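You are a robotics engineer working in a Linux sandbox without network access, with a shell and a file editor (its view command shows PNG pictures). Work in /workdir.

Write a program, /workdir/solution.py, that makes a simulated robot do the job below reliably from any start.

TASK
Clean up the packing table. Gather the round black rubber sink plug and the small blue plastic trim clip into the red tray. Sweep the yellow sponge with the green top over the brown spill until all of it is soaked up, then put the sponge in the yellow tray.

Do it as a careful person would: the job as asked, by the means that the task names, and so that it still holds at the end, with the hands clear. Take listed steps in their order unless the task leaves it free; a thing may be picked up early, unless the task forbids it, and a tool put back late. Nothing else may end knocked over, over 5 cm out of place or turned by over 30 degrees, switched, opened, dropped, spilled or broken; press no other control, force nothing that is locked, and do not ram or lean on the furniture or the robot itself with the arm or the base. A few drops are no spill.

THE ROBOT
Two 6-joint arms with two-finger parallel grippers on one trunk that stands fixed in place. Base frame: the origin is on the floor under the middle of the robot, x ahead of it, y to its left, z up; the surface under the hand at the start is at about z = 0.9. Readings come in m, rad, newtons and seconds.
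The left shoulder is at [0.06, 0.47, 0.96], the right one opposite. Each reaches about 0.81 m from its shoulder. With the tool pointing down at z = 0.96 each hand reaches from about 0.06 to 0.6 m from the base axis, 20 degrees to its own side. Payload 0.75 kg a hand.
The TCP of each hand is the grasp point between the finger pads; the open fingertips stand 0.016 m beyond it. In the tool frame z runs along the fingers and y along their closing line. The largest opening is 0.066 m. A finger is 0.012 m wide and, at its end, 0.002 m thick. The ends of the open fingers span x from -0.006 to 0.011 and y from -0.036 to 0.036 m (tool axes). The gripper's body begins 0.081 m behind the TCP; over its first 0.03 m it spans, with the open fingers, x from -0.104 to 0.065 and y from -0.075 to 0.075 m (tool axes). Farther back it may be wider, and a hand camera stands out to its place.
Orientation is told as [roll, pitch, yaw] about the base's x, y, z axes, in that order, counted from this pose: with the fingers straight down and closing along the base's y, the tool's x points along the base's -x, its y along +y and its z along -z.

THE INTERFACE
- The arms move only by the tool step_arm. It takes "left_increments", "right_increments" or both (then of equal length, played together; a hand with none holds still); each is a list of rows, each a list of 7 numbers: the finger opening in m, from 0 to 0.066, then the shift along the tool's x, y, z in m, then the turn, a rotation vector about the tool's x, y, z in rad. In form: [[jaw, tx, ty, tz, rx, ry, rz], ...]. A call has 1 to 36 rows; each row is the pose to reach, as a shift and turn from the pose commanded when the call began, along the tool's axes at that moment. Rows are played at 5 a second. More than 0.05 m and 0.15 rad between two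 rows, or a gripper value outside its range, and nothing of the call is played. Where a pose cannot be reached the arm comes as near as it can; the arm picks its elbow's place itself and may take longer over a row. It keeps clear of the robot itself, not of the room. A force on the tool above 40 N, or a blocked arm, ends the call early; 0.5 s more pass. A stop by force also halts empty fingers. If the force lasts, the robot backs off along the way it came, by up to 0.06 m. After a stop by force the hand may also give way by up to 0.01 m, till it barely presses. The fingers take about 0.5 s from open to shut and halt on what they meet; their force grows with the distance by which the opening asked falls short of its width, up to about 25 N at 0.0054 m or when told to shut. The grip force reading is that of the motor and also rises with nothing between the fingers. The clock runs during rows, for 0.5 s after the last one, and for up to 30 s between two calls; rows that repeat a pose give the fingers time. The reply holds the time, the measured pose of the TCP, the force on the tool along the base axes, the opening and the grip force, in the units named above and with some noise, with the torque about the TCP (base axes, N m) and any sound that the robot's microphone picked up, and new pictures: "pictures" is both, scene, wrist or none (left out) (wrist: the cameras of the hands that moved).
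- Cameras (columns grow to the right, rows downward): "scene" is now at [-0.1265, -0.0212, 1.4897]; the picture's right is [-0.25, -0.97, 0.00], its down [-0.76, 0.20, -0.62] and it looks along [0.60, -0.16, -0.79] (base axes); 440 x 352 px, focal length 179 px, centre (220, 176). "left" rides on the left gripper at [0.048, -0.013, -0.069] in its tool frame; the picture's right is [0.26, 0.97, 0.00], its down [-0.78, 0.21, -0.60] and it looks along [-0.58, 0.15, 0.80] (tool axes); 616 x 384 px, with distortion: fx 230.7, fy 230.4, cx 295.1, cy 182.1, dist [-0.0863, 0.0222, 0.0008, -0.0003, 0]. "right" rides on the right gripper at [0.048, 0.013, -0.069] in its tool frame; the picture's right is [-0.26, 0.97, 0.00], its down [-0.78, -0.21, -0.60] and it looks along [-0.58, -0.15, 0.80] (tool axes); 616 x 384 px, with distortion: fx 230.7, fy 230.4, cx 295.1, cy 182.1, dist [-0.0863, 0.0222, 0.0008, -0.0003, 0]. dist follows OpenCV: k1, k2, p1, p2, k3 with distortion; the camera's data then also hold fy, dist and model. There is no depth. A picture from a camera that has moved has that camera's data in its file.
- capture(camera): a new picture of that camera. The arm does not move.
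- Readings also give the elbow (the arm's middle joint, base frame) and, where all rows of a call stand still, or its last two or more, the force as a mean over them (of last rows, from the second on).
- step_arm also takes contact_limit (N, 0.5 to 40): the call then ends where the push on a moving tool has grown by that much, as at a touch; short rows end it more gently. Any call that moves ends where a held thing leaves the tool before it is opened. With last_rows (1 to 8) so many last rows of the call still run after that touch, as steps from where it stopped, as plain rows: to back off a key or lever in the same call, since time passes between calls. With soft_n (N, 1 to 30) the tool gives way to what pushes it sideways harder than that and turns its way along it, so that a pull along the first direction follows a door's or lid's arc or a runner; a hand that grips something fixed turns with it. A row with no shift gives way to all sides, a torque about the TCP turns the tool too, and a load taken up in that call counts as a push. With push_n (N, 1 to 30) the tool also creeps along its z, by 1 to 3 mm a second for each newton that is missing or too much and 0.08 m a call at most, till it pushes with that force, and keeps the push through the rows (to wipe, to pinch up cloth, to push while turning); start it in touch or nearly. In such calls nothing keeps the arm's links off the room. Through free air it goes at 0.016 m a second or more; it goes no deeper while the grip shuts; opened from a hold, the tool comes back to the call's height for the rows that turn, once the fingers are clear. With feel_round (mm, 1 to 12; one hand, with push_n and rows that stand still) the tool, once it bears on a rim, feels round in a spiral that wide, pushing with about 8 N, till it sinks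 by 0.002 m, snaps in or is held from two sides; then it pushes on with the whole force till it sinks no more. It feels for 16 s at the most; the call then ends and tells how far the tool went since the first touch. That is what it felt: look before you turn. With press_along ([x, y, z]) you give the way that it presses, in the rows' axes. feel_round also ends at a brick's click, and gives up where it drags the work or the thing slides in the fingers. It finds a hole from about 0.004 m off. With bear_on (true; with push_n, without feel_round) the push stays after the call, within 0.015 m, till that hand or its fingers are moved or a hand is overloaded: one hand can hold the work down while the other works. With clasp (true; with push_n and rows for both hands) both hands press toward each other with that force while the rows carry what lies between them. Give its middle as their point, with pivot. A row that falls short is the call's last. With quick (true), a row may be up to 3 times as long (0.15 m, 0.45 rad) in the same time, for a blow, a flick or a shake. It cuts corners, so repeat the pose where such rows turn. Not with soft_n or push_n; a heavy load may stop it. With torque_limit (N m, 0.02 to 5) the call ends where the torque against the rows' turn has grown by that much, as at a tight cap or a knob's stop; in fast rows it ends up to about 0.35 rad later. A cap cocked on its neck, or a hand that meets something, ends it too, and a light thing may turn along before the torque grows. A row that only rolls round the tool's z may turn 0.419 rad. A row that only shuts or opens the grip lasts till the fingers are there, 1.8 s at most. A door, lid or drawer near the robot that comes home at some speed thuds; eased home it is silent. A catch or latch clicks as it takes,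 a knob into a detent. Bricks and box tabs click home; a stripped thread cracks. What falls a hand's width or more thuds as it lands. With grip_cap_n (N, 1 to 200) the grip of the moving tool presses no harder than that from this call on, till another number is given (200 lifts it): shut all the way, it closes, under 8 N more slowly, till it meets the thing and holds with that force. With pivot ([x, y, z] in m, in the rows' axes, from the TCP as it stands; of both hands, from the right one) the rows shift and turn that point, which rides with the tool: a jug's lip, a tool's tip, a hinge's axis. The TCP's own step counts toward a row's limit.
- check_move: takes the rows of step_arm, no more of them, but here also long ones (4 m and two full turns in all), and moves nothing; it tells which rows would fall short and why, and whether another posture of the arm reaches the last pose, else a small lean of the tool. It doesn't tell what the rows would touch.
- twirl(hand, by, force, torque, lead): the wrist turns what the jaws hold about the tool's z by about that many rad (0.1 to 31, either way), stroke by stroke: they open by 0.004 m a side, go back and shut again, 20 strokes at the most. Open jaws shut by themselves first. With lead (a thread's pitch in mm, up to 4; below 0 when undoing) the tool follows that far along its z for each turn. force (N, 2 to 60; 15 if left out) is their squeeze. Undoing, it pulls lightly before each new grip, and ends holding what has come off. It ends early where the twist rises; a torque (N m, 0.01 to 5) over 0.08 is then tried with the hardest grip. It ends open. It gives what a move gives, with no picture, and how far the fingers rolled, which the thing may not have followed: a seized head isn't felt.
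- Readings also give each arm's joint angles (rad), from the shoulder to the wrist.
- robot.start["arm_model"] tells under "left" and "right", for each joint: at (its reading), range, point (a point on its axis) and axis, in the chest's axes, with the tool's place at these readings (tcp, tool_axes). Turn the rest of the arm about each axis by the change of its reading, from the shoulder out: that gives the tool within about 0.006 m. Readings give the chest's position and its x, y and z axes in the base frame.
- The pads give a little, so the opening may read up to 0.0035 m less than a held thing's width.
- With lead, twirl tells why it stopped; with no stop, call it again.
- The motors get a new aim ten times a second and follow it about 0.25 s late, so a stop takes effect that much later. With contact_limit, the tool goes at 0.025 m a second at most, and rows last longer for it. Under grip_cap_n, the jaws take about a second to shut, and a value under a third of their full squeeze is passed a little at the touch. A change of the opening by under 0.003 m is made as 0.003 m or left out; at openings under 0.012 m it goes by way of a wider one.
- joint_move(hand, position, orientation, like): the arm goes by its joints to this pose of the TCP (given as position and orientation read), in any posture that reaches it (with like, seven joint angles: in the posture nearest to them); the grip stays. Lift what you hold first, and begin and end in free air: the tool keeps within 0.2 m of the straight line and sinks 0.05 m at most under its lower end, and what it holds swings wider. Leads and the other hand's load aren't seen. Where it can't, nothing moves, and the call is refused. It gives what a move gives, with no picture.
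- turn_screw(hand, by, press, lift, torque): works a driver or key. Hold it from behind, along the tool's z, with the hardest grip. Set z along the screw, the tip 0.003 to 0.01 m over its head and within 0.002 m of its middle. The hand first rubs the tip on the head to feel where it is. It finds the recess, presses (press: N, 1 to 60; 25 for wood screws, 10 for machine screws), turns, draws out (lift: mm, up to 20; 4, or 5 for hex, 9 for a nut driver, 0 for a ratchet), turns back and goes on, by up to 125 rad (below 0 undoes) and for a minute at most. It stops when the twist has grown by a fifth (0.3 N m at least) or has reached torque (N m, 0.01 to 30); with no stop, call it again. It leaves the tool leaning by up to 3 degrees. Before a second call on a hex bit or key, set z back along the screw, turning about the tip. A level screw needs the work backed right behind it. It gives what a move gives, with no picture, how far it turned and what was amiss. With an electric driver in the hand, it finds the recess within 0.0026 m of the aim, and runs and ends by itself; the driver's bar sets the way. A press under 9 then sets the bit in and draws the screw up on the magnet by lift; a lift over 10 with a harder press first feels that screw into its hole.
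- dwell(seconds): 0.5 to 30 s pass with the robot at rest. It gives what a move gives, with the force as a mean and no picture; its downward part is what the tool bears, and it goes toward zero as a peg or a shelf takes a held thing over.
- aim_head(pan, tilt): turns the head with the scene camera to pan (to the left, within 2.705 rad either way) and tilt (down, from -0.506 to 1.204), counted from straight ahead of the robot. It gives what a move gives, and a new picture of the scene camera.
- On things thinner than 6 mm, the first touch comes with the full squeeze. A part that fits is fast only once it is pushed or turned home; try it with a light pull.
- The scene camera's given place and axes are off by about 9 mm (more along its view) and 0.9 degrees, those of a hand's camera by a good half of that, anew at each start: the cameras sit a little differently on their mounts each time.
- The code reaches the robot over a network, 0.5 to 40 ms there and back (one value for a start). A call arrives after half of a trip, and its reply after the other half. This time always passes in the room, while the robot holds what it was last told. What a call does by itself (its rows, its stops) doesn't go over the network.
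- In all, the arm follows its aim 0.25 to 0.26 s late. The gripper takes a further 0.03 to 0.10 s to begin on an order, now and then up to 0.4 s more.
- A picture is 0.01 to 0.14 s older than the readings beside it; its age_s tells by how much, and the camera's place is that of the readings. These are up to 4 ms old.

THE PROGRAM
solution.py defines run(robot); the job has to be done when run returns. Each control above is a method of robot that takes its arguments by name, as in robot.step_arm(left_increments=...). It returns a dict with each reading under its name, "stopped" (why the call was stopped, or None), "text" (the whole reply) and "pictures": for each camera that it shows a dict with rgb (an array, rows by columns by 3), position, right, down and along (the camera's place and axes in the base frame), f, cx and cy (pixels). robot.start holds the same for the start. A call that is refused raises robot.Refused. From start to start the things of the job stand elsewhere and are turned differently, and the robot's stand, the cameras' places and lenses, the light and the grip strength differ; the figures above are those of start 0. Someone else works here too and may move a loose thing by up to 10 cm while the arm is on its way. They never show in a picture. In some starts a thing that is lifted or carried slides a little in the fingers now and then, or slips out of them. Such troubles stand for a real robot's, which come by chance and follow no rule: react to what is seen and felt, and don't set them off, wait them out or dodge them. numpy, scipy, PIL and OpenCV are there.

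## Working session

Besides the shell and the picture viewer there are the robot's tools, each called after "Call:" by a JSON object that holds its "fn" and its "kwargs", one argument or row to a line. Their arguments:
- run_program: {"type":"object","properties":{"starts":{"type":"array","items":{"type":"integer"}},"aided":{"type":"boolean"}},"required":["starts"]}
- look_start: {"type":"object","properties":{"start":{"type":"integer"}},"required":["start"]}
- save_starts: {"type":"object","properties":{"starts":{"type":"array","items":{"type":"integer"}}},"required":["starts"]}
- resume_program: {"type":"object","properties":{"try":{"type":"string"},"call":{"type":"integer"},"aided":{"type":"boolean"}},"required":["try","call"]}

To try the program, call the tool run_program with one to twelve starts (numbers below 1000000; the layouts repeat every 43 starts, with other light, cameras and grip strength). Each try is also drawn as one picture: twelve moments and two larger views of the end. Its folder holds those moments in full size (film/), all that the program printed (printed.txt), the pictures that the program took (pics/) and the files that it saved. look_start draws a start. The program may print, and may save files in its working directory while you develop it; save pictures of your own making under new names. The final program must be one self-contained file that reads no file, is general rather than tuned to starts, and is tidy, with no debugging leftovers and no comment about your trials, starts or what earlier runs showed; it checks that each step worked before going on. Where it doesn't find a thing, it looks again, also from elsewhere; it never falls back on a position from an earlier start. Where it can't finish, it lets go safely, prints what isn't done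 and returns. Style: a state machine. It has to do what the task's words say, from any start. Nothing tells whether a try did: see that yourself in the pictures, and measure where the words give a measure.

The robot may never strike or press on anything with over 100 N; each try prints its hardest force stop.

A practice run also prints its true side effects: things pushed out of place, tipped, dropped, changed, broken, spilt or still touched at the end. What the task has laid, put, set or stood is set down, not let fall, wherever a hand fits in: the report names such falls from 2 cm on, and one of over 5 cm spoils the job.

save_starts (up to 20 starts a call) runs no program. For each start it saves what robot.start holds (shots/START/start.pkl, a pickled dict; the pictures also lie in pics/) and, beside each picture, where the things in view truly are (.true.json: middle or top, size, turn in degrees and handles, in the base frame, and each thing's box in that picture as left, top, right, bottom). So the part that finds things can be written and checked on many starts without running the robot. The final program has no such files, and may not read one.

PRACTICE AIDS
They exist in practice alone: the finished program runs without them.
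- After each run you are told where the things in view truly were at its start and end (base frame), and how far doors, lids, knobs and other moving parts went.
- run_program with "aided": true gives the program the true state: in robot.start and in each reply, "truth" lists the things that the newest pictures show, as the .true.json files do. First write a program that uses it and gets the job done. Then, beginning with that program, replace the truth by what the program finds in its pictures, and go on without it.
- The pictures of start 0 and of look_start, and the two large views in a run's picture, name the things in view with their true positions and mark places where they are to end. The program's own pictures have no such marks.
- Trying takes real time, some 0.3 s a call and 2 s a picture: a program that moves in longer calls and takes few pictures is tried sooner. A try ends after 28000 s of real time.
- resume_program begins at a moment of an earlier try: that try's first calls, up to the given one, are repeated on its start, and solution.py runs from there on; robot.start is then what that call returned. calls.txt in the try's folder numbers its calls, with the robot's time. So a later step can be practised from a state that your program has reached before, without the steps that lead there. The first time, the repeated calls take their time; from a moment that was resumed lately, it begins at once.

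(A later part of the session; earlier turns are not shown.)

```bash
cd /workdir; cat src/c_arm.py src/d_planning.py
```

```text
# ---------------------------------------------------------------- one arm

class Setback(Exception):
    """A step did not work out."""


class Hand:
    """One arm with its camera. Poses are corrected by what the pictures tell of the readings' errors."""

    def __init__(self, robot, side):
        self.robot, self.side, self.jaw = robot, side, OPEN
        model = robot.start["arm_model"][side]
        joints = np.array(model["point"]) + robot.start["chest position"]
        self.shoulder = joints[1]
        self.upper_arm = np.linalg.norm(joints[3] - joints[1])
        self.forearm = np.linalg.norm(joints[5] - joints[3])
        self.length = np.linalg.norm(np.array(model["tcp"]) - model["point"][5])
        self.twist, self.rise = np.eye(3), 0.0
        self.mount, self.calibrations, self.backdrop = np.zeros(3), 0, 0.0
        self.load, self.places, self.shapes = None, {}, {}
        self.read(robot.start)
        self.sent = self.reading
        self.look()

    def read(self, reply):
        axes = Rotation.from_euler("xyz", reply[self.side + "_orientation"]).as_matrix() @ DOWN
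        self.reading = (np.array(reply[self.side + "_position"], float), axes)
        self.force = np.array(reply.get(self.side + "_mean force", reply[self.side + "_force"]))
        self.width = reply[self.side + "_grip_width"]
        self.squeeze = reply[self.side + "_finger_force"]
        self.picture = (reply.get("pictures") or {}).get(self.side)

    def bearing(self, xy):
        return math.atan2(xy[Y] - self.shoulder[Y], xy[X] - self.shoulder[X])

    def to_pose(self, position, axes):
        roll, pitch, yaw = Rotation.from_matrix(self.twist @ axes @ DOWN).as_euler("xyz")
        bearing = self.bearing(position)
        return np.r_[position + UP * self.rise, bearing + wrap(yaw - bearing), -pitch, roll]

    def from_pose(self, pose):
        return pose[..., :3] - UP * self.rise, self.twist.T @ tool_axes(pose)

    @property
    def pose(self):
        return self.to_pose(*self.reading)

    @property
    def tips(self):
        return drawn_back(self.pose, -TIP)[:3]

    @property
    def aim(self):
        return self.to_pose(*self.sent)

    def slack(self, poses):
        """For each pose, the arm's length to spare, up to what is ample; negative where the wrist can't bend so."""
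        position, axes = self.from_pose(poses)
        wrist = position - self.length * axes[..., Z] - self.shoulder
        span = np.linalg.norm(wrist, axis=1)
        bearing = np.arctan2(wrist[:, Y], wrist[:, X])
        elbow = (span ** 2 + self.forearm ** 2 - self.upper_arm ** 2) / (2 * span * self.forearm)
        slope = np.arcsin(wrist[:, Z] / span) - np.arccos(np.clip(elbow, -1, 1))
        forearm = np.c_[np.cos(bearing) * np.cos(slope), np.sin(bearing) * np.cos(slope), np.sin(slope)]
        bends = (span > 0.2) & ((forearm * axes[..., Z]).sum(1) > math.cos(2.15)) & (np.abs(poses[:, YAW] - bearing) < 2.7)
        return np.where(bends, np.minimum(self.upper_arm + self.forearm - span, AMPLE_SLACK), -1.0)

    def within_reach(self, pose, enough=AMPLE_SLACK):
        """The pose tilted away from the shoulder, and if need be drawn in, by as little as leaves the arm enough slack."""
        bearing = self.bearing(pose)
        tilts = np.arange(0, max(0.9 - pose[LEAN], 0.05), 0.01)
        poses = pose + np.outer(tilts, [0, 0, 0, 0, math.cos(bearing - pose[YAW]), math.sin(bearing - pose[YAW])])
        slack = np.minimum(self.slack(poses), enough)
        lack = np.clip(LEAST_SLACK - slack.max(), 0, 0.04)
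        return poses[np.argmax(slack)] - np.r_[lack * heading(bearing), 0, 0, 0, 0]

    def above(self, xy, back):
        """A pose from which the camera has xy in full view, with the fingertips so far from it."""
        yaw = self.bearing(xy)
        poses = np.array([pointing(xy[:2] - 0.1 * back * heading(yaw), 0, yaw, lean, back) for lean in np.arange(0, 1.0, 0.02)])
        slack = self.slack(poses)
        if slack.max() < LEAST_SLACK:
            raise Setback("it lies out of reach")
        return poses[np.argmax(slack)]

    def holding(self):
        if self.load is SPONGE:
            return self.squeeze > 1.5
        return self.load is not None and self.width > 0.003

    def move(self, *waypoints, jaw=None, stride=0.03, rest=1, look=False, **options):
        """Goes straight from waypoint to waypoint. Raises a Setback when blocked or when the load is lost."""
        self.jaw = self.jaw if jaw is None else float(np.clip(jaw, 0, OPEN))
        path = [self.aim]
        for goal in waypoints:
            change = goal - path[-1]
            count = math.ceil(max(np.linalg.norm(change[:3]), 0.23 * np.abs(change[3:]).sum(), stride) / stride)
            path += list(np.linspace(path[-1], goal, count + 1)[1:])
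        path = path[1:] + [path[-1]] * rest
        for first in range(0, len(path), 36):
            origin, axes = self.sent
            part = [self.from_pose(pose) for pose in path[first:first + 36]]
            rows = [[self.jaw, *(axes.T @ (p - origin)), *Rotation.from_matrix(axes.T @ a).as_rotvec()] for p, a in part]
            pictures = "wrist" if look and first + 36 >= len(path) else "none"
            reply = self.robot.step_arm(**{self.side + "_increments": np.array(rows).tolist()}, pictures=pictures, **options)
            self.read(reply)
            stopped = reply["stopped"] or ("out of reach" if "out of reach" in reply["text"] else "")
            self.sent = self.reading if stopped else part[-1]
            if self.load and not self.holding():
                raise Setback(f"the {self.load.name} slipped out of the fingers")
            false_alarm = re.search(r"row (\d+).*held thing", stopped)
            if false_alarm and waypoints:
                return self.move(*path[first + int(false_alarm[1]):], stride=stride, look=look)
            if stopped and waypoints:
                raise Setback(f"the {self.side} arm was stopped on its way")

    def nudge(self, goal, **options):
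        """Moves by what the readings lack of the goal, which makes up for the soft joints."""
        self.move(self.aim + goal - self.pose, **options)

    def settle(self, goal):
        for _ in range(4):
            self.nudge(goal)
            if np.abs(goal - self.pose)[:3].max() < 0.002:
                return

    def creep(self, tips):
        """Goes slowly up or down, without the jump of a joint that has stuck, till the fingertips are at this z."""
        way = np.sign(tips - self.tips[Z])
        for _ in range(20):
            if way * (tips - self.tips[Z]) < 0.001:
                return
            self.move(self.within_reach(shifted(self.aim, up=0.005 * way)), stride=0.002)

    def travel(self, goal, height=0.1 + SAG, **options):
        """Goes to a pose with the TCP at least so high over the table on the way."""
        start, end = (shifted(pose, up=max(0.0, TABLE + height - pose[Z])) for pose in (self.aim, goal))
        count = 2 + int(distance(start, end) / 0.06 + abs(end[YAW] - start[YAW]) / 0.5)
        route = [self.within_reach(pose) for pose in np.linspace(start, end, count)]
        self.move(*route, self.within_reach(goal), **options)

    def rise_by(self, height, **options):
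        pressing = max(0.0, self.pose[Z] - self.aim[Z])
        self.move(self.within_reach(shifted(self.aim, up=height + pressing)), **options)

    def lower(self, goal, beyond=0.008):
        """Comes down to a pose, or a little beyond, till the hand meets something. Gives the height left over."""
        enough = self.slack(goal[None])[0]
        for _ in range(20):
            before = self.pose[Z]
            left = before - goal[Z]
            if left < 0.001 - beyond:
                break
            step = float(np.clip(left - 0.004, 0.004, 0.01))
            if left > 0.008:
                self.nudge(self.within_reach(shifted(goal, up=left - step), enough), rest=2)
            else:
                self.move(shifted(self.aim, up=-step), rest=2)
            if before - self.pose[Z] < 0.6 * step and self.force[Z] > 9:
                self.move(shifted(self.aim, up=min((self.force[Z] - 7) / 2300, 0.008)))
                break
        dbg('    lowered, off', self.pose - goal)
        return self.pose[Z] - goal[Z]

    def brush(self, path, jaw):
        """Comes down at the start of a path and follows it slowly, pushing along what lies in the way."""
        self.travel(shifted(path[0], up=0.04 + SAG), height=0.12 + SAG, jaw=jaw)
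        if self.lower(shifted(path[0], up=-0.003), beyond=0.0) > 0.012:
            raise Setback("the fingers met something on their way down")
        self.creep(self.tips[Z] + 0.003)
        for pose in path[1:]:
            self.nudge(pose, stride=0.005)
        self.rise_by(0.05, stride=0.01)
        self.move(jaw=OPEN)

    def release(self, opening=OPEN):
        self.load = None
        self.move(jaw=opening, rest=3)

    def shift_jaw(self, opening, still):
        """Changes the opening while the left (1) or the right (-1) finger stays where it is."""
        for jaw in np.linspace(self.jaw, opening, 5)[1:]:
            self.move(shifted(self.aim, left=still * (self.jaw - jaw) / 2), jaw=jaw)

    def look(self):
        if self.picture is None:
            self.move(look=True)
        view = View(self.picture)
        position, axes = self.reading
        if self.width > OPEN - 0.001:
            if self.calibrations < CALIBRATIONS:
                self.backdrop = np.maximum(self.backdrop, view.image.max(2))
                self.calibrate(view)
            view.fingers = cv2.dilate((self.backdrop < 0.55).astype(np.uint8), np.ones((3, 3))) > 0
        view.pivot = position + UP * self.rise
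        view.position = view.pivot + self.twist @ (view.position - position + axes @ self.mount)
        view.axes = self.twist @ view.axes
        return view

    def calibrate(self, view):
        """Finds where the camera sits on the hand from the corners of the two open fingertips."""
        position, axes = self.reading
        dark = cv2.resize(self.backdrop, None, fx=4, fy=4) < 0.55
        corners = []
        for inward, left in ((1, 95), (-1, 295)):
            window = dark[4 * 60:4 * 220, 4 * left:4 * (left + 200)].astype(np.uint8)
            count, labels, stats, _ = cv2.connectedComponentsWithStats(window)
            if count < 2:
                return
            v, u = np.nonzero(labels == 1 + np.argmax(stats[1:, cv2.CC_STAT_AREA]))
            sideways = 1.0 if (inward == 1) == (self.side == "left") else 0.2
            k = np.argmax(inward * sideways * u - v)
            corners.append([(u[k] - 1.5) / 4 + left, (v[k] - 1.5) / 4 + 60])
        rays = view.rays(corners) @ axes
        pair = np.column_stack([-rays[0], rays[1]])
        depths = np.linalg.lstsq(pair, [0, OPEN, 0], rcond=None)[0]
        mount = np.array([0.006, 0.0, TIP]) - depths @ rays / 2 - axes.T @ (view.position - position)
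        if np.linalg.norm(pair @ depths - [0, OPEN, 0]) < 0.0015 and np.linalg.norm(mount) < 0.028:
            self.mount = mount
            self.calibrations += 1
        dbg('    calibrate', self.side, self.calibrations, mount, np.linalg.norm(pair @ depths - [0, OPEN, 0]).round(4))

    def see(self, thing, near, doubt=FINE):
        """The thing's place in the hand's picture, or None. What the fit tells of the hand's errors is kept."""
        fit = measure(self.look(), thing, doubt, near)
        if fit is None:
            return None
        self.twist = rot([fit.error[X], fit.error[Y], 0]) @ self.twist
        self.rise += fit.error[Z]
        self.places[thing], self.shapes[thing] = fit.place, fit.shape
        dbg('    see', thing.name, 'UPSET' * (fit.shape is not thing), fit.place, 'twist', np.degrees(cv2.Rodrigues(self.twist)[0].ravel()).round(1), 'rise %.4f' % self.rise)
        return fit.place

    def confirm(self, thing, within=0.012):
        """Measures a thing anew. Raises a Setback unless it is still where it was."""
        before = self.places[thing]
        place = self.see(thing, before)
        if place is None or distance(place, before) > within:
            raise Setback(f"the {thing.name} is not where it was")
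        return place

    def sponge_ahead(self, level):
        """How far ahead of the fingertips the sponge's middle is. `level` is a pose in which it lay on the table."""
        view, pose = self.look(), self.pose
        turn = tool_axes(level) @ tool_axes(pose).T
        view.position, view.axes = level[:3] + turn @ (view.position - pose[:3]), turn @ view.axes
        rows, columns = np.nonzero(view.mask("green"))
        top = view.on_table(np.c_[columns, rows], GREEN_FROM) if len(rows) else np.empty((0, 2))
        points = in_frame(top, drawn_back(level, -TIP)[[X, Y, YAW]])
        along = points[(np.abs(points[:, Y]) < 0.015) & (np.abs(points[:, X]) < 0.1), X]
        if len(along) < 200:
            raise Setback("the sponge is not between the fingers")
        dbg('    ahead', np.percentile(along, 0.5) + SPONGE.size[X], np.percentile(along, 99.5) - SPONGE.size[X])
        return float(np.percentile(along, 0.5) + SPONGE.size[X])

    @property
    def obstacles(self):
        return {thing: self.places[thing] for thing in (RED_TRAY, YELLOW_TRAY, CARTON) if thing in self.places}


# ---------------------------------------------------------------- choosing poses

def hand_outline(opening):
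    """Points on the fingers and on the gripper's body, in the tool's axes."""
    fingers = [[x, side * (opening / 2 + thick), TIP - s] for s in np.arange(0, 0.085, 0.005) for side in (1, -1)
               for x in (-0.006 - 0.28 * s, 0, 0.006 + 0.3 * s) for thick in (0, min(0.002 + 0.55 * s, 0.04))]
    body = itertools.product(np.linspace(-0.104, 0.06, 7), np.linspace(-0.075, 0.075, 7), [-0.081])
    camera = [[x, y, z] for x, z in ((0.052, -0.065), (0.073, -0.1)) for y in (-0.028, 0, 0.028)]
    return np.array(fingers), np.array([*body, *camera])


def carried(poses, points):
    return poses[:, None, :3] + np.einsum("nij,pj->npi", tool_axes(poses), points)


def clearance(poses, opening, obstacles, tray=None):
    """For each pose, the room round the hand. The fingers are to go inside `tray`, one of the obstacles."""
    fingers, body = (carried(poses, points) for points in hand_outline(opening))
    gaps = [body[..., Z].min(1) - TABLE]
    for thing, place in obstacles.items():
        gaps += [thing.gap(fingers, place, thing is tray).min(1), thing.gap(body, place).min(1)]
    return np.min(gaps, 0)


def choose(slack, room, cost, ample=0.012):
    """The index of the option that is easiest to reach and has the most room, up to what is ample, for its cost."""
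    if slack.max() < LEAST_SLACK:
        raise Setback("it lies out of reach")
    worth = 0.5 * slack + np.minimum(room, ample) + 2 * np.minimum(room, 0) - cost
    best = int(np.argmax(np.where(slack >= LEAST_SLACK, worth, -np.inf)))
    dbg('    choose: slack %.4f room %.4f cost %.4f' % (slack[best], room[best], cost[best]))
    return best


def plan_pick(hand, shape, place, opening, obstacles):
    """The pose for pinching a small part, with the fingertips on the table."""
    bearing = hand.bearing(place)
    if not shape.period:
        yaws = [(bearing + turn, 0.002 * abs(turn)) for turn in np.linspace(-1.75, 1.75, 15)]
    else:
        yaws = [(bearing + wrap(place[2] + quarter * math.pi / 2 + skew - bearing), 0.012 * abs(skew) + 0.01 * (quarter % 2))
                for quarter in range(4) for skew in (-0.4, -0.2, 0, 0.2, 0.4)]
        yaws = [(yaw, cost + 0.001 * abs(yaw - bearing)) for yaw, cost in yaws]
    poses, costs, waist = [], [], 0.014 if shape is UPSET_PLUG else 0.008
    for (yaw, cost), lean, short in itertools.product(yaws, np.linspace(-0.2, MOST_LEAN, 49), (0, 0.006, 0.011)):
        ahead = waist * math.tan(lean) - 0.006 * math.sin(lean) * abs(math.tan(lean)) - short
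        poses.append(pointing(place[:2] + ahead * heading(yaw), 0.006 * abs(math.sin(lean)), yaw, lean))
        costs.append(cost + 0.01 * abs(lean) + short)
    poses = np.array(poses)
    return poses[choose(hand.slack(poses), clearance(poses, opening, obstacles), np.array(costs))]


def plan_set_down(hand, part, grip, ahead, opening, tray, obstacles, neighbour):
    """The pose for setting a part on the red tray's floor, to one side, clear of the part that is there."""
    bearing = hand.bearing(tray)
    steps = np.linspace(-0.032, 0.032, 9)
    spots = tray[:2] + np.array(list(itertools.product(steps, steps))) @ rot(UP * tray[2])[:2, :2].T
    yaws = bearing + wrap(tray[2] - bearing, math.pi / 8) + np.arange(-4, 5) * math.pi / 8
    leans = np.arange(0, 0.9, 0.08)
    options = np.array([[*spot, *rest] for spot, *rest in itertools.product(spots, yaws, leans, (0.0, 0.008))])
    xy, (yaw, lean, drop) = options[:, :2], options[:, 2:].T
    radius = part.size[:2].max()
    height = WALL + drop + np.maximum(0.006 * np.sin(lean), (radius + abs(ahead)) * np.abs(np.sin(lean - grip[LEAN])))
    poses = np.array([shifted(pointing(*option), ahead=-ahead) for option in zip(xy, height, yaw, lean)])
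    slack = hand.slack(poses + [0, 0, 0.03, 0, 0, 0])
    room = np.full(len(poses), -1.0)
    room[slack > 0] = clearance(poses[slack > 0], opening, obstacles, RED_TRAY)
    room = np.minimum(room, RED_TRAY.size[X] - WALL - radius - 0.004 - np.abs(in_frame(xy, tray)).max(1))
    cost = 0.004 * np.abs(lean - grip[LEAN]) + 0.0005 * np.abs(yaw - bearing) + 0.5 * drop + 0.2 * height
    if neighbour is None:
        cost -= 0.35 * np.linalg.norm(xy - tray[:2], axis=1)
    else:
        cost -= 0.35 * np.minimum(np.linalg.norm(xy - neighbour[:2], axis=1), 0.045)
    return poses[choose(slack, room, cost, ample=0.005)]


def beside_sponge(place, yaw, lean, along):
    """A pose on the ramp that leads the fingers down on either side of the sponge, so far along it from its middle."""
    height = max(0.02 - 0.8 * (along + 0.05), GRIP_HEIGHT) + 0.006 * math.sin(lean)
    return shifted(pointing(place, height, yaw + wrap(place[2] - yaw, math.pi), lean), ahead=along)


def plan_slide(hand, place, wanted_lean, obstacles):
    """The yaw and lean for sliding the open fingers over an end of the sponge, the lean to grip it, and the room."""
    bearing = hand.bearing(place)
    options = [(bearing + wrap(place[2] + turn - bearing), min(lean, most), lean)
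               for turn in (0, math.pi) for lean in np.arange(0, 0.66, 0.05) for most in (0.0, 0.1, 0.2, 0.4, 0.6)]
    poses = np.array([beside_sponge(place, yaw, lean, along) for yaw, first, last in options
                      for along, lean in ((-0.1, first), (-0.07, first), (-0.04, first), (-0.01, first), (0.0, last))])
    slack = hand.slack(poses).reshape(len(options), -1).min(1)
    room = clearance(poses, OPEN, obstacles).reshape(len(options), -1).min(1)
    cost = [0.02 * abs(last - wanted_lean) + 0.01 * abs(first - 0.2) + 0.002 * abs(yaw - bearing)
            for yaw, first, last in options]
    best = choose(slack, room, np.array(cost))
    return *options[best], room[best]


def plan_wipe(hand, spill, grip, ahead, obstacles, nearness):
    """Strokes side by side that take the sponge over every point of the spill, each as its two end poses."""
    centre, plans, covers = spill.mean(0), [], []
    half = np.array([SPONGE.size[X] - 0.004, SPONGE_SQUEEZE / 2 + 0.002])
    rim = slab(2 * half[X], 2 * half[Y], 0.008, [0.0])[:, :2]
    rim = np.vstack([rim, (rim * [1, 0]), (rim * [0, 1])])
    for yaw in hand.bearing(centre) + np.linspace(-1.6, 1.6, 17):
        points = in_frame(spill, np.r_[centre, yaw])
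        low, high = points.min(0), points.max(0)
        reach = max((high[Y] - low[Y]) / 2 - 0.005, 0.015)
        alongs = np.arange(min(low[X], high[X] - 0.06), high[X] - 0.005, 0.003)
        strokes, cover = [], np.full(len(points), -1.0)
        for left in (low[Y] + high[Y]) / 2 + np.linspace(-reach, reach, 5):
            poses = np.array([shifted(np.r_[centre, grip[Z], yaw, grip[LEAN], grip[ROLL]], ahead=along - ahead, left=left)
                              for along in alongs])
            free = (hand.slack(poses) > LEAST_SLACK) & (clearance(poses, SPONGE_SQUEEZE, obstacles) > 0.004 - nearness)
            turn = rot(UP * yaw)[:2, :2]
            edges = poses[:, None, :2] + (rim + [ahead, 0]) @ turn.T
            edges = np.concatenate([edges, np.full((*edges.shape[:2], 1), TABLE)], -1)
            for thing, place in obstacles.items():
                free &= thing.gap(edges, place).min(1) > 0.008 - nearness
            if free.any():
                first = int(np.argmax(free))
                last = first + int(np.argmin(np.r_[free[first:], False])) - 1
                strokes.append((poses[first], poses[last]))
                inside = np.c_[points[:, X] - alongs[first] + half[X], alongs[last] + half[X] - points[:, X],
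                               half[Y] - np.abs(points[:, Y] - left)]
                cover = np.maximum(cover, inside.min(1))
        plans.append(strokes)
        covers.append(min(cover.min(), 0.015) + 0.001 * len(strokes))
    best = choose(np.array([AMPLE_SLACK * bool(strokes) for strokes in plans]), np.zeros(len(plans)),
                  0.001 * np.abs(np.linspace(-1.6, 1.6, 17)) - covers)
    return plans[best]


def plan_aside(hand, spill, grip, obstacles):
    """A pose that holds the sponge out of the other hand's view of the spill, and away from the carton."""
    turns = np.linspace(-0.6, 1.0, 9)
    spots = [spill + 0.17 * heading(turn - math.pi / 2) for turn in turns]
    poses = np.array([[*spot, TABLE + SPONGE_CARRY, hand.bearing(spot), *grip[LEAN:]] for spot in spots])
    room = np.full(len(poses), 0.03)
    if CARTON in obstacles:
        room = CARTON.gap(np.c_[spots, np.full(len(spots), TABLE)], obstacles[CARTON]) - 0.07
    slack = hand.slack(np.array([hand.within_reach(pose) for pose in poses]))
    return poses[choose(slack, room, 0.01 * np.abs(turns), ample=0.02)]


def plan_stow(hand, grip, ahead, tray):
    """The pose in which the held sponge meets the yellow tray's floor, and the one in which it has come to lie flat."""
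    bearing = hand.bearing(tray)
    rim = slab(2 * SPONGE.size[X], 2 * SPONGE.size[Y], 0.008, [0.0])[:, :2]
    below = drawn_back(grip, -TIP)[Z] - TABLE
    touching, flat, rooms, costs = [], [], [], []
    for yaw in bearing + wrap(tray[2] - bearing, math.pi / 24) + np.arange(-10, 11) * math.pi / 24:
        edge = in_frame(tray[:2] + rim @ rot(UP * yaw)[:2, :2].T, tray)
        for tilt in np.arange(-0.3, 0.7, 0.025):
            end = -math.copysign(SPONGE.size[X], tilt)
            low_edge = rot(UP * tilt)[:2, :2] @ [ahead + end, -below]
            pose = pointing(tray[:2] - (ahead + 0.003) * heading(yaw), WALL + below, yaw, grip[LEAN] + tilt)
            flat.append(pose)
            touching.append(shifted(pose, up=-low_edge[1] - below, ahead=0.6 * (ahead + end - low_edge[0])))
            rooms.append(YELLOW_TRAY.size[X] - WALL - np.abs(edge).max())
            costs.append(0.015 * abs(tilt) + 0.0005 * abs(yaw - bearing))
    flat = np.array(flat)
    room = np.minimum(rooms, clearance(flat, OPEN, {YELLOW_TRAY: tray}, YELLOW_TRAY))
    best = choose(hand.slack(flat + [0, 0, 0.01, 0, 0, 0]), room, np.array(costs))
    return touching[best], flat[best]


def plan_push(hand, place, obstacles, front):
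    """The pose beside the sponge, and the step from it, that push the sponge to where the open fingers have room."""
    bearing = hand.bearing(place)
    poses, steps, costs = [], [], []
    for quarter, skew, length in itertools.product(range(4), (-0.5, 0, 0.5), (0.045, 0.09)):
        side = place[2] + quarter * math.pi / 2
        goal = place - [*(length * heading(side + skew)), 0]
        gap = min(thing.gap(np.vstack(SPONGE.placed(goal)), at).min() for thing, at in obstacles.items())
        if gap < 0.005 or goal[X] < min(place[X] - 0.01, front) or distance(goal, hand.shoulder) > 0.6:
            continue
        gain = min(plan_slide(hand, goal, 0.2, obstacles)[-1], 0.012)
        for turn, lean, apart in itertools.product((0, math.pi), np.arange(-0.4, 0.51, 0.1), (0.014, 0.009, 0.004)):
            overhang = max(0.0, 0.02 * lean * math.cos(turn))
            spot = place[:2] + (SPONGE.size[quarter % 2] + apart + overhang) * heading(side)
            poses.append(pointing(spot, 0.014, bearing + wrap(side + turn - bearing), lean))
            steps.append(np.r_[-(length + 0.006) * heading(side + skew), 0, 0, 0, 0])
            awkward = 0.002 * abs(lean) + 0.001 * abs(poses[-1][YAW] - bearing) + 0.008 * abs(skew)
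            costs.append(awkward + 0.05 * length - 0.5 * (gain + apart))
    if not poses:
        raise Setback("the sponge is hemmed in")
    poses = np.array(poses)
    best = choose(hand.slack(poses), clearance(poses, PUSHING, obstacles), np.array(costs), ample=0.006)
    return poses[best], steps[best]


def plan_brush(hand, spot, way, height, obstacles):
    """Poses that lead the fingertips, at least so high and roughly along a way, up to a spot."""
    bearing, angle = hand.bearing(spot), math.atan2(way[Y], way[X])
    options = list(itertools.product(np.linspace(-0.9, 0.9, 7), (0, math.pi), np.arange(-0.3, 0.91, 0.1), (0, 0.01)))
    paths = np.array([[pointing(spot[:2] - back * heading(angle + skew), height + extra,
                                bearing + wrap(angle + skew + turn - bearing), lean)
                       for back in np.linspace(0.075, 0.005, 8)] for skew, turn, lean, extra in options])
    slack = hand.slack(paths.reshape(-1, 6)).reshape(len(paths), -1).min(1)
    room = clearance(paths.reshape(-1, 6), PUSHING, obstacles).reshape(len(paths), -1).min(1)
    cost = [0.015 * skew ** 2 + 0.003 * abs(lean) + 0.2 * extra for skew, _, lean, extra in options]
    return paths[choose(slack, room, cost + 0.001 * np.abs(paths[:, 0, YAW] - bearing), ample=0.008)]
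```

```bash
cd /workdir; cat src/e_job.py
```

```text
# ---------------------------------------------------------------- the job

class State(Enum):
    SURVEY = auto()
    FIND_PART = auto()
    PICK_PART = auto()
    SET_DOWN_PART = auto()
    FIND_TRAY = auto()
    MAP_SPILL = auto()
    FIND_SPONGE = auto()
    LEVEL_SPONGE = auto()
    FREE_SPONGE = auto()
    PICK_SPONGE = auto()
    WIPE = auto()
    CHECK_SPILL = auto()
    STOW_SPONGE = auto()
    SEAT_SPONGE = auto()
    LEAVE_SPONGE = auto()
    UNHOOK_SPONGE = auto()
    WITHDRAW = auto()
    DONE = auto()


PARKED = {"left": (0.22, 0.47, 1.12, -0.5, 0, 0), "right": (0.22, -0.47, 1.14, 0.5, 0, 0)}
LOOKOUTS = {"left": ((0.30, 0.12), (0.27, 0.29), (0.44, 0.30), (0.43, 0.10), (0.22, 0.10), (0.32, -0.03)),
            "right": ((0.30, -0.25), (0.43, -0.22), (0.30, -0.08), (0.22, -0.22), (0.42, -0.06))}
WATCH = np.array([0.33, 0.27, 1.10, -1.0, 0, 0])
TABLE_MIDDLE = (0.43, -0.05)
ATTEMPTS = 10


class Job:
    """The state machine. Each state is a method that checks its own outcome and gives the next state."""

    def __init__(self, robot):
        self.robot, self.faults = robot, (Setback, robot.Refused, ValueError, IndexError, cv2.error)
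        self.left, self.right = Hand(robot, "left"), Hand(robot, "right")
        self.goals = [PLUG, CLIP, "spill", SPONGE]
        self.visits, self.undone = Counter(), []
        self.grip = self.spill = self.spill_outline = self.slide = self.lie = self.stowed = None
        self.spill_offset = self.tray_offset = self.witness = self.resting = self.front = None
        self.tray_found = False
        self.ahead = 0.0

    def run(self):
        state = State.SURVEY
        while state is not State.DONE:
            dbg('STATE', state.name)
            self.visits[state] += 1
            try:
                state = getattr(self, state.name.lower())() if self.visits[state] <= ATTEMPTS else self.give_up()
            except self.faults as setback:
                print(f"{state.name}: {setback}")
                dbg('SETBACK', setback)
                if self.stowed is None:
                    self.make_safe(let_go=False)
                state = self.resume()
        print("Not done: " + ", ".join(self.undone) if self.undone else "The job is done.")

    def resume(self):
        """The state from which the present goal is pursued, by what the hands hold."""
        if not self.goals:
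            return State.WITHDRAW
        if self.goals[0] in (PLUG, CLIP):
            return State.SET_DOWN_PART if self.left.load else State.FIND_PART
        if not self.tray_found:
            return State.FIND_TRAY
        if self.goals[0] == "spill" and self.spill is None:
            return State.MAP_SPILL
        if self.stowed is not None:
            return State.LEAVE_SPONGE
        if not self.right.load:
            return State.FIND_SPONGE
        return State.WIPE if self.goals[0] == "spill" else State.STOW_SPONGE

    def next_goal(self):
        self.goals.pop(0)
        self.visits.clear()
        return self.resume()

    def give_up(self):
        if not self.goals:
            self.undone.append("withdrawing the hands")
            return State.DONE
        goal = self.goals[0]
        self.undone.append("wiping up the spill" if goal == "spill" else f"putting away the {goal.name}")
        self.stowed = None
        self.make_safe(let_go=goal != "spill")
        return self.next_goal()

    def make_safe(self, let_go):
        """Lifts the hands off the table. What they hold is kept, or set down where they are."""
        for hand in (self.left, self.right):
            try:
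                if hand.holding() and let_go:
                    hand.lower(np.r_[hand.pose[:Z], self.grip[Z], hand.pose[YAW:]])
                if hand.load and (let_go or not hand.holding()):
                    hand.places[hand.load] = hand.tips * [1, 1, 0]
                    hand.release(hand.width + 0.007)
                if hand is self.right and not hand.load and hand.jaw == SPONGE_SQUEEZE:
                    hand.release()
                height = self.grip[Z] + 0.05 if hand.load else TABLE + 0.1
                if hand.pose[Z] < height:
                    hand.rise_by(height - hand.pose[Z])
                if not hand.load and hand.jaw < OPEN:
                    hand.move(jaw=OPEN, rest=2)
            except self.faults as setback:
                print(f"While making the {hand.side} hand safe: {setback}")

    # ---- finding things

    def park(self, hand):
        goal = hand.within_reach(np.array(PARKED[hand.side]))
        if distance(hand.aim, goal) > 0.01 and not hand.load:
            hand.travel(goal, height=0.18, look=hand.calibrations < CALIBRATIONS)
            if hand.calibrations < CALIBRATIONS:
                hand.look()

    def head_view(self):
        self.park(self.left)
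        self.park(self.right)
        return View(self.robot.aim_head(pan=0.0, tilt=0.8)["pictures"]["scene"])

    def hints(self, hand, thing):
        """Where a thing may be: where it was last seen, and what the head and the lookouts show."""
        def likely(view):
            return [blob.place for blob in candidates(view, thing)[:2] if blob.match > 0.4]

        if thing in hand.places:
            yield hand.places[thing]
        if thing is not CLIP:
            yield from likely(self.head_view())
        for spot in LOOKOUTS[hand.side]:
            hand.travel(np.r_[spot, TABLE + 0.2, 0, 0, 0], look=True)
            yield from likely(hand.look())

    def locate(self, hand, thing):
        """Brings the hand's camera over a thing and measures its place. Gives None for an upset sponge."""
        small = thing in (PLUG, CLIP)
        for hint in self.hints(hand, thing):
            for _ in range(3):
                try:
                    hand.travel(hand.above(hint, 0.13 if small else 0.17), look=True)
                except Setback:
                    break
                if thing is SPONGE:
                    self.lie = sponge_lie(hand.look(), hint) or rough_lie(hand.look(), hint)
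                    if self.lie is not None and distance(self.lie.top, hint) > 0.03:
                        hint = self.lie.top * [1, 1, 0]
                        continue
                    if self.lie is not None and not self.lie.level(0.16):
                        return None
                place = hand.see(thing, hint, FINE if small else COARSE)
                if place is None:
                    break
                if distance(place, hint) < 0.04:
                    return place
                hint = place
        raise Setback(f"the {thing.name} is nowhere to be seen")

    def survey(self):
        view = self.head_view()
        places = {}
        for thing in (RED_TRAY, YELLOW_TRAY, SPONGE, PLUG, CARTON_END):
            blobs = [b for b in candidates(view, thing) if b.match > 0.4
                     and all(distance(b.place, place) > 0.04 for place in places.values())]
            if blobs:
                places[thing] = blobs[0].place
        if CARTON_END in places:
            end = places.pop(CARTON_END)
            away = heading(end[2]) * np.sign(heading(end[2]) @ (end[:2] - view.position[:2]))
            places[CARTON] = end + [*(CARTON.size[X] * away), 0]
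        dbg('    head', {thing.name: place for thing, place in places.items()})
        self.front = min((place[X] for place in places.values()), default=TABLE_MIDDLE[X])
        self.left.places.update(places)
        self.right.places.update(places)
        return self.resume()

    # ---- gathering the plug and the clip

    def find_part(self):
        """A part that shows through the red tray's opening, and does not cover the rim, is in the tray."""
        hand, part = self.left, self.goals[0]
        tray, view = self.locate(hand, RED_TRAY), hand.look()
        for blob in candidates(view, part):
            outline = view.on_table(blob.contour, RED_TRAY.size[Z])
            beyond = np.abs(in_frame(outline, tray)).max() - RED_TRAY.size[X] + WALL
            dbg('    in tray?', part.name, blob.place, round(blob.match, 2), 'beyond %.4f' % beyond)
            if blob.match > 0.3 and beyond < 0.005:
                hand.places[part] = blob.place
                return self.next_goal()
        self.locate(hand, part)
        return State.PICK_PART

    def pick_part(self):
        hand, part = self.left, self.goals[0]
        opening, least, most, gentle = (OPEN, 0.036, 0.054, 10) if part is PLUG else (0.042, 0.004, 0.027, 4)
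        place = hand.places[part]
        goal = plan_pick(hand, hand.shapes[part], place, opening, hand.obstacles)
        hand.travel(drawn_back(goal, 0.08), look=True)
        place = hand.confirm(part, within=0.025)
        goal = plan_pick(hand, hand.shapes[part], place, opening, hand.obstacles)
        hand.move(drawn_back(goal, 0.08), drawn_back(goal, 0.04), look=True)
        goal[:2] += hand.confirm(part)[:2] - place[:2]
        self.ahead = (hand.places[part] - drawn_back(goal, -TIP)[:3])[:2] @ heading(goal[YAW])
        hand.move(jaw=opening)
        if hand.lower(goal) > 0.012:
            raise Setback(f"the fingers met something above the {part.name}")
        hand.move(jaw=0.0, rest=3, grip_cap_n=15)
        if not least < hand.width < most:
            hand.release(opening)
            raise Setback(f"the fingers missed the {part.name}")
        hand.load, self.grip = part, hand.pose
        hand.rise_by(0.005, grip_cap_n=gentle)
        return State.SET_DOWN_PART

    def set_down_part(self):
        hand, part = self.left, self.goals[0]
        height = self.grip[Z] - TABLE + RED_TRAY.size[Z] + 0.02 + SAG
        tray = hand.places[RED_TRAY] if self.visits[State.SET_DOWN_PART] < 3 else self.locate(hand, RED_TRAY)
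        opening = min(hand.width + 0.007, OPEN)
        lookout = shifted(hand.above(tray, 0.065), ahead=-0.035)
        hand.travel(np.r_[lookout[:Z], TABLE + height, lookout[YAW:]], height=height, look=True)
        tray = hand.confirm(RED_TRAY, within=0.03)
        neighbour = hand.places.get(PLUG) if part is CLIP else None
        goal = plan_set_down(hand, part, self.grip, self.ahead, opening, tray, hand.obstacles, neighbour)
        hand.travel(shifted(goal, up=0.05 + SAG), height=height)
        hand.nudge(shifted(goal, up=0.05))
        if hand.lower(goal) > 0.018:
            raise Setback(f"the {part.name} met something above the tray's floor")
        hand.release(opening)
        hand.rise_by(0.05 + SAG)
        hand.move(jaw=OPEN)
        hand.places.pop(part)
        return State.FIND_PART

    # ---- wiping up the spill

    def find_tray(self):
        """Both hands measure the yellow tray, so that the left can later look for the right."""
        left, right = self.left, self.right
        tray = self.locate(right, YELLOW_TRAY)
        right.travel(shifted(right.above(tray, 0.08), ahead=-0.015), height=0.06, look=True)
        tray = right.confirm(YELLOW_TRAY, within=0.03)
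        left.travel(WATCH, look=True)
        watched = left.see(YELLOW_TRAY, tray, COARSE)
        self.tray_found, self.tray_offset = True, None if watched is None else tray - watched
        return self.resume()

    def view_of(self, centre, eye):
        """A picture of the table round a centre, by a hand or, with None, by the head."""
        if eye is None:
            return self.head_view()
        eye.travel(eye.above(centre, 0.15), look=True)
        eye.see(RED_TRAY, self.left.places.get(RED_TRAY))
        return eye.look()

    def map_spill(self):
        """The right hand needs the spill's outline for wiping, and another camera for checking the wipe."""
        attempt = self.visits[State.MAP_SPILL] - 1
        centre, radius, outlines = TABLE_MIDDLE + min(attempt, 1) * 0.07 * heading(2.4 * attempt), 0.28, {}
        for eye in (None, self.left, self.right):
            outline = find_spill(self.view_of(centre, eye), centre, radius, self.right.places)
            if outline is not None:
                dbg('    spill', eye and eye.side, outline.mean(0), np.ptp(outline, axis=0), len(outline))
                outlines[eye], centre, radius = outline, outline.mean(0), 0.12
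            if eye is self.left:
                eye.travel(WATCH)
        if len(outlines) < (2 if attempt < 2 else 1):
            raise Setback("the spill is not clearly to be seen")
        self.spill = list(outlines.values())[-1]
        self.witness = self.left if self.left in outlines else None
        self.spill_outline = outlines.get(self.witness, self.spill)
        self.spill_offset = centre - self.spill_outline.mean(0)
        if self.witness and RED_TRAY in self.left.places:
            self.right.places[RED_TRAY] = self.left.places[RED_TRAY] + [*self.spill_offset, 0]
        return State.FIND_SPONGE

    def find_sponge(self):
        hand = self.right
        place = self.locate(hand, SPONGE)
        if place is None:
            return State.LEVEL_SPONGE
        if self.goals[0] is SPONGE:
            fit = measure(hand.look(), YELLOW_TRAY, FINE, hand.places[YELLOW_TRAY])
            if YELLOW_TRAY.holds(fit.place if fit else hand.places[YELLOW_TRAY], place):
                dbg('    sponge top in tray', in_frame(place, fit.place if fit else hand.places[YELLOW_TRAY]), bool(fit))
                return self.next_goal()
        if CARTON in hand.places:
            hand.places[CARTON] = refine_carton(hand.look(), hand.places[CARTON])
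        wanted_lean = np.clip(hand.above(hand.places[YELLOW_TRAY], 0.01)[LEAN], 0.2, 0.45)
        *self.slide, room = plan_slide(hand, place, wanted_lean, hand.obstacles)
        return State.PICK_SPONGE if room > 0.004 else State.FREE_SPONGE

    def level_sponge(self):
        """Lays the sponge flat with a light push: over if it stands, and off the rim if it rests on one."""
        hand, tray, lie = self.right, self.right.places[YELLOW_TRAY], self.lie
        bottom = lie.top - SPONGE.size[Z] * lie.normal
        if lie.normal[Z] < 0.1:
            way, height = -lie.normal[:2], 0.05
        elif lie.normal[Z] < math.cos(0.16):
            way, height = lie.normal[:2], 0.041
        else:
            way, height = tray[:2] - bottom[:2], 0.041
        hand.brush(plan_brush(hand, bottom, way, height, hand.obstacles), jaw=PUSHING)
        hand.places[SPONGE] = np.r_[bottom[:2], 0]
        return State.FIND_SPONGE

    def free_sponge(self):
        """Pushes the sponge away from what stands too near it for the open fingers."""
        hand = self.right
        place = hand.places[SPONGE]
        start, step = plan_push(hand, place, hand.obstacles, self.front)
        hand.travel(pointing(place, 0, start[YAW], start[LEAN], back=0.12), look=True)
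        start[:2] += hand.confirm(SPONGE, within=0.02)[:2] - place[:2]
        hand.travel(shifted(start, up=0.075), height=0.1, jaw=PUSHING)
        if hand.lower(start, beyond=0.0) > 0.012:
            raise Setback("the fingers met something beside the sponge")
        hand.move(shifted(hand.pose, up=0.002) + step, stride=0.01)
        hand.move(hand.aim - 0.012 * step / np.linalg.norm(step))
        hand.rise_by(0.08)
        hand.move(jaw=OPEN)
        hand.places[SPONGE] = hand.places[SPONGE] + [*step[:2], 0]
        return State.FIND_SPONGE

    def pick_sponge(self):
        hand, (yaw, first_lean, last_lean) = self.right, self.slide
        hand.travel(shifted(beside_sponge(hand.places[SPONGE], yaw, first_lean, -0.09), up=0.018), look=True)
        hand.nudge(beside_sponge(hand.confirm(SPONGE, within=0.02), yaw, first_lean, -0.08))
        try:
            place = self.slide_on(yaw, first_lean)
            hand.nudge(shifted(beside_sponge(place, yaw, last_lean, -0.008), up=0.002), stride=0.01)
            hand.settle(beside_sponge(place, yaw, last_lean, -0.005))
            hand.move(jaw=SPONGE_SQUEEZE, rest=3)
            hand.move(rest=2, look=True)
            self.ahead = hand.sponge_ahead(hand.pose)
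            if hand.squeeze < 2.0 or abs(self.ahead) > 0.025:
                raise Setback("the fingers have no good hold of the sponge")
        except Setback:
            hand.release()
            hand.move(shifted(beside_sponge(hand.places[SPONGE], yaw, first_lean, -0.08), up=0.005), stride=0.01)
            raise
        hand.load, self.grip = SPONGE, hand.pose
        hand.places.pop(SPONGE)
        hand.rise_by(0.03)
        return self.resume()

    def slide_on(self, yaw, lean):
        """The sponge is as wide as the fingers open, so they slide on over its end, steered by a picture a step."""
        hand = self.right
        place = first = hand.places[SPONGE]
        along = goal = -0.07
        for _ in range(20):
            hand.nudge(beside_sponge(place, yaw, lean, goal), look=True)
            place = hand.confirm(SPONGE, within=0.02)
            skew = wrap(place[2] - hand.pose[YAW], math.pi)
            along, aside = in_frame(hand.tips, np.r_[place[:2], hand.pose[YAW] + skew])
            dbg('    slide %.1f %.1f %.1f' % (along * 1000, aside * 1000, math.degrees(skew)))
            if along > -0.016 or distance(place, first) > 0.03:
                break
            goal = along + (0.007 if abs(aside) < 0.0015 and abs(skew) < 0.035 else 0.003)
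        if along < -0.025:
            raise Setback("the fingers did not get round the sponge")
        return place

    def wipe(self):
        hand = self.right
        nearness = 0.004 * (self.visits[State.WIPE] - 1)
        strokes = plan_wipe(hand, self.spill, self.grip, self.ahead, hand.obstacles, nearness)
        hand.travel(shifted(strokes[0][0], up=0.025), height=SPONGE_CARRY)
        hand.nudge(shifted(strokes[0][0], up=0.008))
        press = 0.005
        for start, end in strokes:
            hand.move(shifted(start, up=-press))
            for goal in (end, start):
                hand.move(shifted(goal, up=-press), stride=0.008)
                press = float(np.clip(press + 0.5 * (hand.pose[Z] - self.grip[Z] + 0.004), -0.003, 0.011))
        hand.rise_by(0.04)
        return State.CHECK_SPILL

    def check_spill(self):
        left, right = self.left, self.right
        centre = self.spill_outline.mean(0)
        right.travel(plan_aside(right, centre, self.grip, right.obstacles), height=SPONGE_CARRY, look=True)
        self.ahead = right.sponge_ahead(self.grip)
        remains = remains_of(self.view_of(centre, self.witness), self.spill_outline, right.places)
        dbg('    remains', len(remains), remains.mean(0) if len(remains) else '')
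        left.travel(WATCH)
        if not len(remains):
            return self.next_goal()
        self.spill = remains + self.spill_offset
        return State.WIPE

    # ---- putting the sponge away

    def tray_has_moved(self):
        """The left hand looks at the yellow tray and passes its new place on to the right."""
        watched = self.left.see(YELLOW_TRAY, None)
        if watched is None or self.tray_offset is None:
            return False
        moved = distance(watched + self.tray_offset, self.right.places[YELLOW_TRAY]) > 0.009
        dbg('    watched', (watched + self.tray_offset - self.right.places[YELLOW_TRAY]) * 1000)
        if moved:
            self.right.places[YELLOW_TRAY] = watched + self.tray_offset
        return moved

    def stow_sponge(self):
        hand = self.right
        self.left.travel(WATCH, look=True)
        self.tray_has_moved()
        touching, _ = plan_stow(hand, self.grip, self.ahead, hand.places[YELLOW_TRAY])
        hand.travel(shifted(touching, up=0.035 + SAG), height=SPONGE_CARRY + 0.01, look=True)
        self.ahead = hand.sponge_ahead(self.grip)
        self.left.move(look=True)
        if self.tray_has_moved():
            raise Setback("the yellow tray is not where it was")
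        tray = hand.places[YELLOW_TRAY]
        touching, flat = plan_stow(hand, self.grip, self.ahead, tray)
        hand.nudge(shifted(touching, up=0.04))
        hand.lower(touching, beyond=0.0)
        hand.settle(flat)
        hand.release()
        self.stowed, hand.places[SPONGE] = flat, np.r_[tray[:2], flat[YAW]]
        self.resting = Lie(np.r_[tray[:2], TABLE + WALL + SPONGE.size[Z]], UP)
        return State.SEAT_SPONGE

    def seat_sponge(self):
        """Where an end of the sponge has come down on the rim, the fingers take it again and move it over."""
        hand = self.right
        self.resting = sponge_lie(hand.look(), hand.places[SPONGE]) or self.resting
        slope = self.resting.normal[:2] @ heading(self.stowed[YAW])
        if abs(slope) < 0.17 or self.visits[State.SEAT_SPONGE] > 3:
            return State.LEAVE_SPONGE
        self.stowed = shifted(self.stowed, ahead=math.copysign(0.008, slope))
        hand.move(jaw=SPONGE_SQUEEZE, rest=3)
        hand.creep(hand.tips[Z] + 0.006)
        hand.nudge(shifted(self.stowed, up=0.008), stride=0.005)
        hand.lower(self.stowed, beyond=0.0)
        hand.settle(self.stowed)
        hand.release()
        return State.SEAT_SPONGE

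    def leave_sponge(self):
        """A fingertip can catch in the sponge's side, so the hand creeps up and sees that the sponge stays behind."""
        hand = self.right
        if hand.jaw < OPEN:
            hand.release()
        resting = sponge_lie(hand.look(), hand.places[SPONGE]) or self.resting
        for above in (0.009, 0.022):
            hand.creep(self.resting.top[Z] + above)
            self.lie = sponge_lie(hand.look(), hand.places[SPONGE])
            if self.lie is not None and self.lie.lifted_from(resting) and self.lie.lifted_from(self.resting):
                return State.UNHOOK_SPONGE
        self.stowed = None
        hand.rise_by(0.04)
        return State.FIND_SPONGE

    def unhook_sponge(self):
        """The free finger goes over the sponge and holds it down by its top while the caught one draws out."""
        hand = self.right
        caught = -np.sign(self.lie.normal[:2] @ heading(hand.pose[YAW] + math.pi / 2))
        hand.shift_jaw(SPONGE_SQUEEZE, still=caught)
        if hand.squeeze > 1.5:
            hand.lower(self.stowed, beyond=0.0)
            hand.release()
        else:
            hand.creep(self.resting.top[Z] - 0.003)
            hand.shift_jaw(OPEN, still=-caught)
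        return State.LEAVE_SPONGE

    def withdraw(self):
        self.park(self.right)
        self.park(self.left)
        return State.DONE


def run(robot):
    Job(robot).run()
```

View /workdir/start0/pics/000_scene.png

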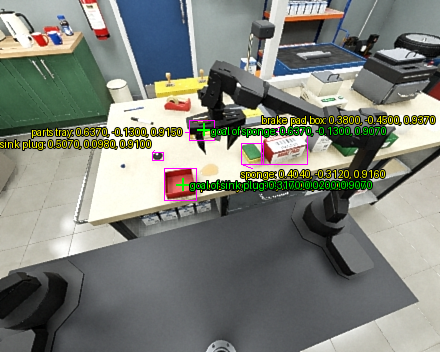

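```bash
cd /workdir; cat build.py; cat dev/exp20.py; cat dev/sum.py; cat tr.sh; cat tmp/clipst.py; ls runs | tail -20; ls shots | wc -l; cat shots/0/*scene*.true.json 2>/dev/null | head -80
```

```text
import sys,glob,re
src=''.join(open(f).read() for f in sorted(glob.glob('/workdir/src/[a-z]_*.py')))
if 'final' in sys.argv:
    src=''.join(l for l in src.splitlines(True) if not l.strip().startswith('dbg('))
else:
    for f in sys.argv[1:]: src+=open(f).read()
    src+=open('/workdir/dev/proxy.py').read()
compile(src,'solution.py','exec')
open('/workdir/solution.py','w').write(src); print(len(src.splitlines()),'lines')

def run(robot):
    job=Job(robot); job.survey(); h=job.left
    rng=np.random.default_rng(int(robot.start['left_position'][0]*1e4)+SEED)
    job.locate(h,RED_TRAY); out=[]
    for k in range(5):
        try:
            place=job.locate(h,CLIP); b=h.bearing(place)
            if h.shapes[CLIP] is not CLIP: out.append('upset'); break
            q=[1,3][int(abs(wrap(place[2]+3*math.pi/2-b))<abs(wrap(place[2]+math.pi/2-b)))]
            goal=pointing(place,0,b+wrap(place[2]+q*math.pi/2-b),0.0)
            h.travel(drawn_back(goal,0.04),look=True); goal[:2]+=h.confirm(CLIP,0.03)[:2]-place[:2]
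            h.move(jaw=0.042); h.lower(goal); h.move(jaw=0.0,rest=3,grip_cap_n=15); w=h.width; h.load=CLIP; g=h.pose
            h.rise_by(0.005,grip_cap_n=4); h.move(shifted(g,up=0.035))
            for j in range(2):
                h.move(g+[0.0,0.0,0.035,0.6,0.4,0]); h.move(g+[0.0,0.0,0.03,-0.5,0,0])
            h.move(shifted(g,up=0.015)); out.append('%.4f>%.4f'%(w,h.width)); h.lower(g); h.release(0.03); h.rise_by(0.06); h.move(jaw=OPEN)
        except Setback as e:
            out.append('%.4f %s'%(w,str(e)[-25:])); job.grip=g; job.make_safe(False)
    print(out)
import sys,pickle,glob,numpy as np,re
for d in sorted(glob.glob(f'/workdir/runs/{sys.argv[1]}_start*'),key=lambda d:int(d.split('start')[-1])):
    t=open(d+'/trace.txt').read().splitlines()
    st=[l.split()[1] for l in t if l.startswith('STATE')]
    ab={'SURVEY':'','FIND_PART':'f','PICK_PART':'p','SET_DOWN_PART':'d','FIND_TRAY':'Y','MAP_SPILL':'M','FIND_SPONGE':'F','FREE_SPONGE':'U','PICK_SPONGE':'P','WIPE':'W','CHECK_SPILL':'C','STOW_SPONGE':'S','SEAT_SPONGE':'s','LEAVE_SPONGE':'L','UNHOOK_SPONGE':'H','LEVEL_SPONGE':'T','WITHDRAW':'.'}
    F=max([np.linalg.norm(eval(m[1])) for l in t for m in [re.search(r'F=(\[.*?\])',l)] if m])
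    g=lambda key,k=None:[l.split(key)[1].split()[0] for l in t if l.strip().startswith(key)]
    low=[re.findall(r'-?\d*\.\d*',l)[2] for l in t if 'lowered' in l]
    print(d.split('/')[-1],''.join(ab.get(s,s) for s in st),'Fmax %.0f'%F,'low',[round(float(x)*1000) for x in low],'slides',len(g('slide')),'ahead',[round(float(x)*1000) for x in g('ahead')],'rem',g('remains'),'intray',[re.search(r'in tray (\[.*?\])',l)[1] for l in t if 'sponge top' in l],'tilt',[l.split('tilt ')[1] for l in t if l.startswith('    lie')],'watch',[[round(float(x)) for x in re.findall(r'-?\d+\.\d*',l)[:2]] for l in t if 'watched' in l])
#!/bin/bash
# usage: tr.sh run from to   (brief trace without moves when 4th arg given)
f=/workdir/runs/$1/trace.txt
if [ -n "$4" ]; then awk -v a="$2" -v b="$3" '$0~a{f=1} f&&$0~b{exit} f{print}' $f | grep -v '^  #' | cut -c1-170
else awk -v a="$2" -v b="$3" '$0~a{f=1} f&&$0~b{exit} f{print}' $f | sed 's/ pic *//' | cut -c1-170; fi
import glob,re,os
for d in sorted(glob.glob('/workdir/runs/0[2-9]*_start*')):
    if not os.path.exists(d+'/trace.txt'): continue
    t=open(d+'/trace.txt').read()
    for seg in t.split('STATE PICK_PART')[1:]:
        pick=seg.split('STATE')[0]
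        if 'trim clip' not in pick or 'grip_cap_n' not in pick: continue
        m=re.findall(r"o=\[([^\]]*)\].*w=([\d.]+) ff=([\d.]+).*grip_cap_n': (\d+)",pick)
        s=re.findall(r'see trim clip (UPSET)? *\[([^\]]*)\]',pick)[-1]
        o=[float(x) for x in m[0][0].split(',')]; yaw=float(s[1].split()[2])
        nxt=seg.split('STATE')[1] if 'STATE' in seg else ''
        rel=((o[2]-yaw)*57.3+180)%360-180
        ws=[float(x) for x in re.findall(r'w=([\d.]+) ff',nxt)]
        print(d[14:],s[0],'lean %.2f rel %4.0f'%(-o[1],rel),'w',m[0][1],'->',ws[:6:2],'cap',[x[3] for x in m],'SLIP' if 'slipped' in nxt else 'MISS' if 'missed' in pick else '')
045_start21
046_start10
046_start11
046_start17
046_start18
046_start23
046_start3
046_start55
046_start8
047_start44
047_start45
047_start48
047_start50
047_start52
047_start59
048_start44
048_start46
048_start52
048_start53
048_start56
20
```

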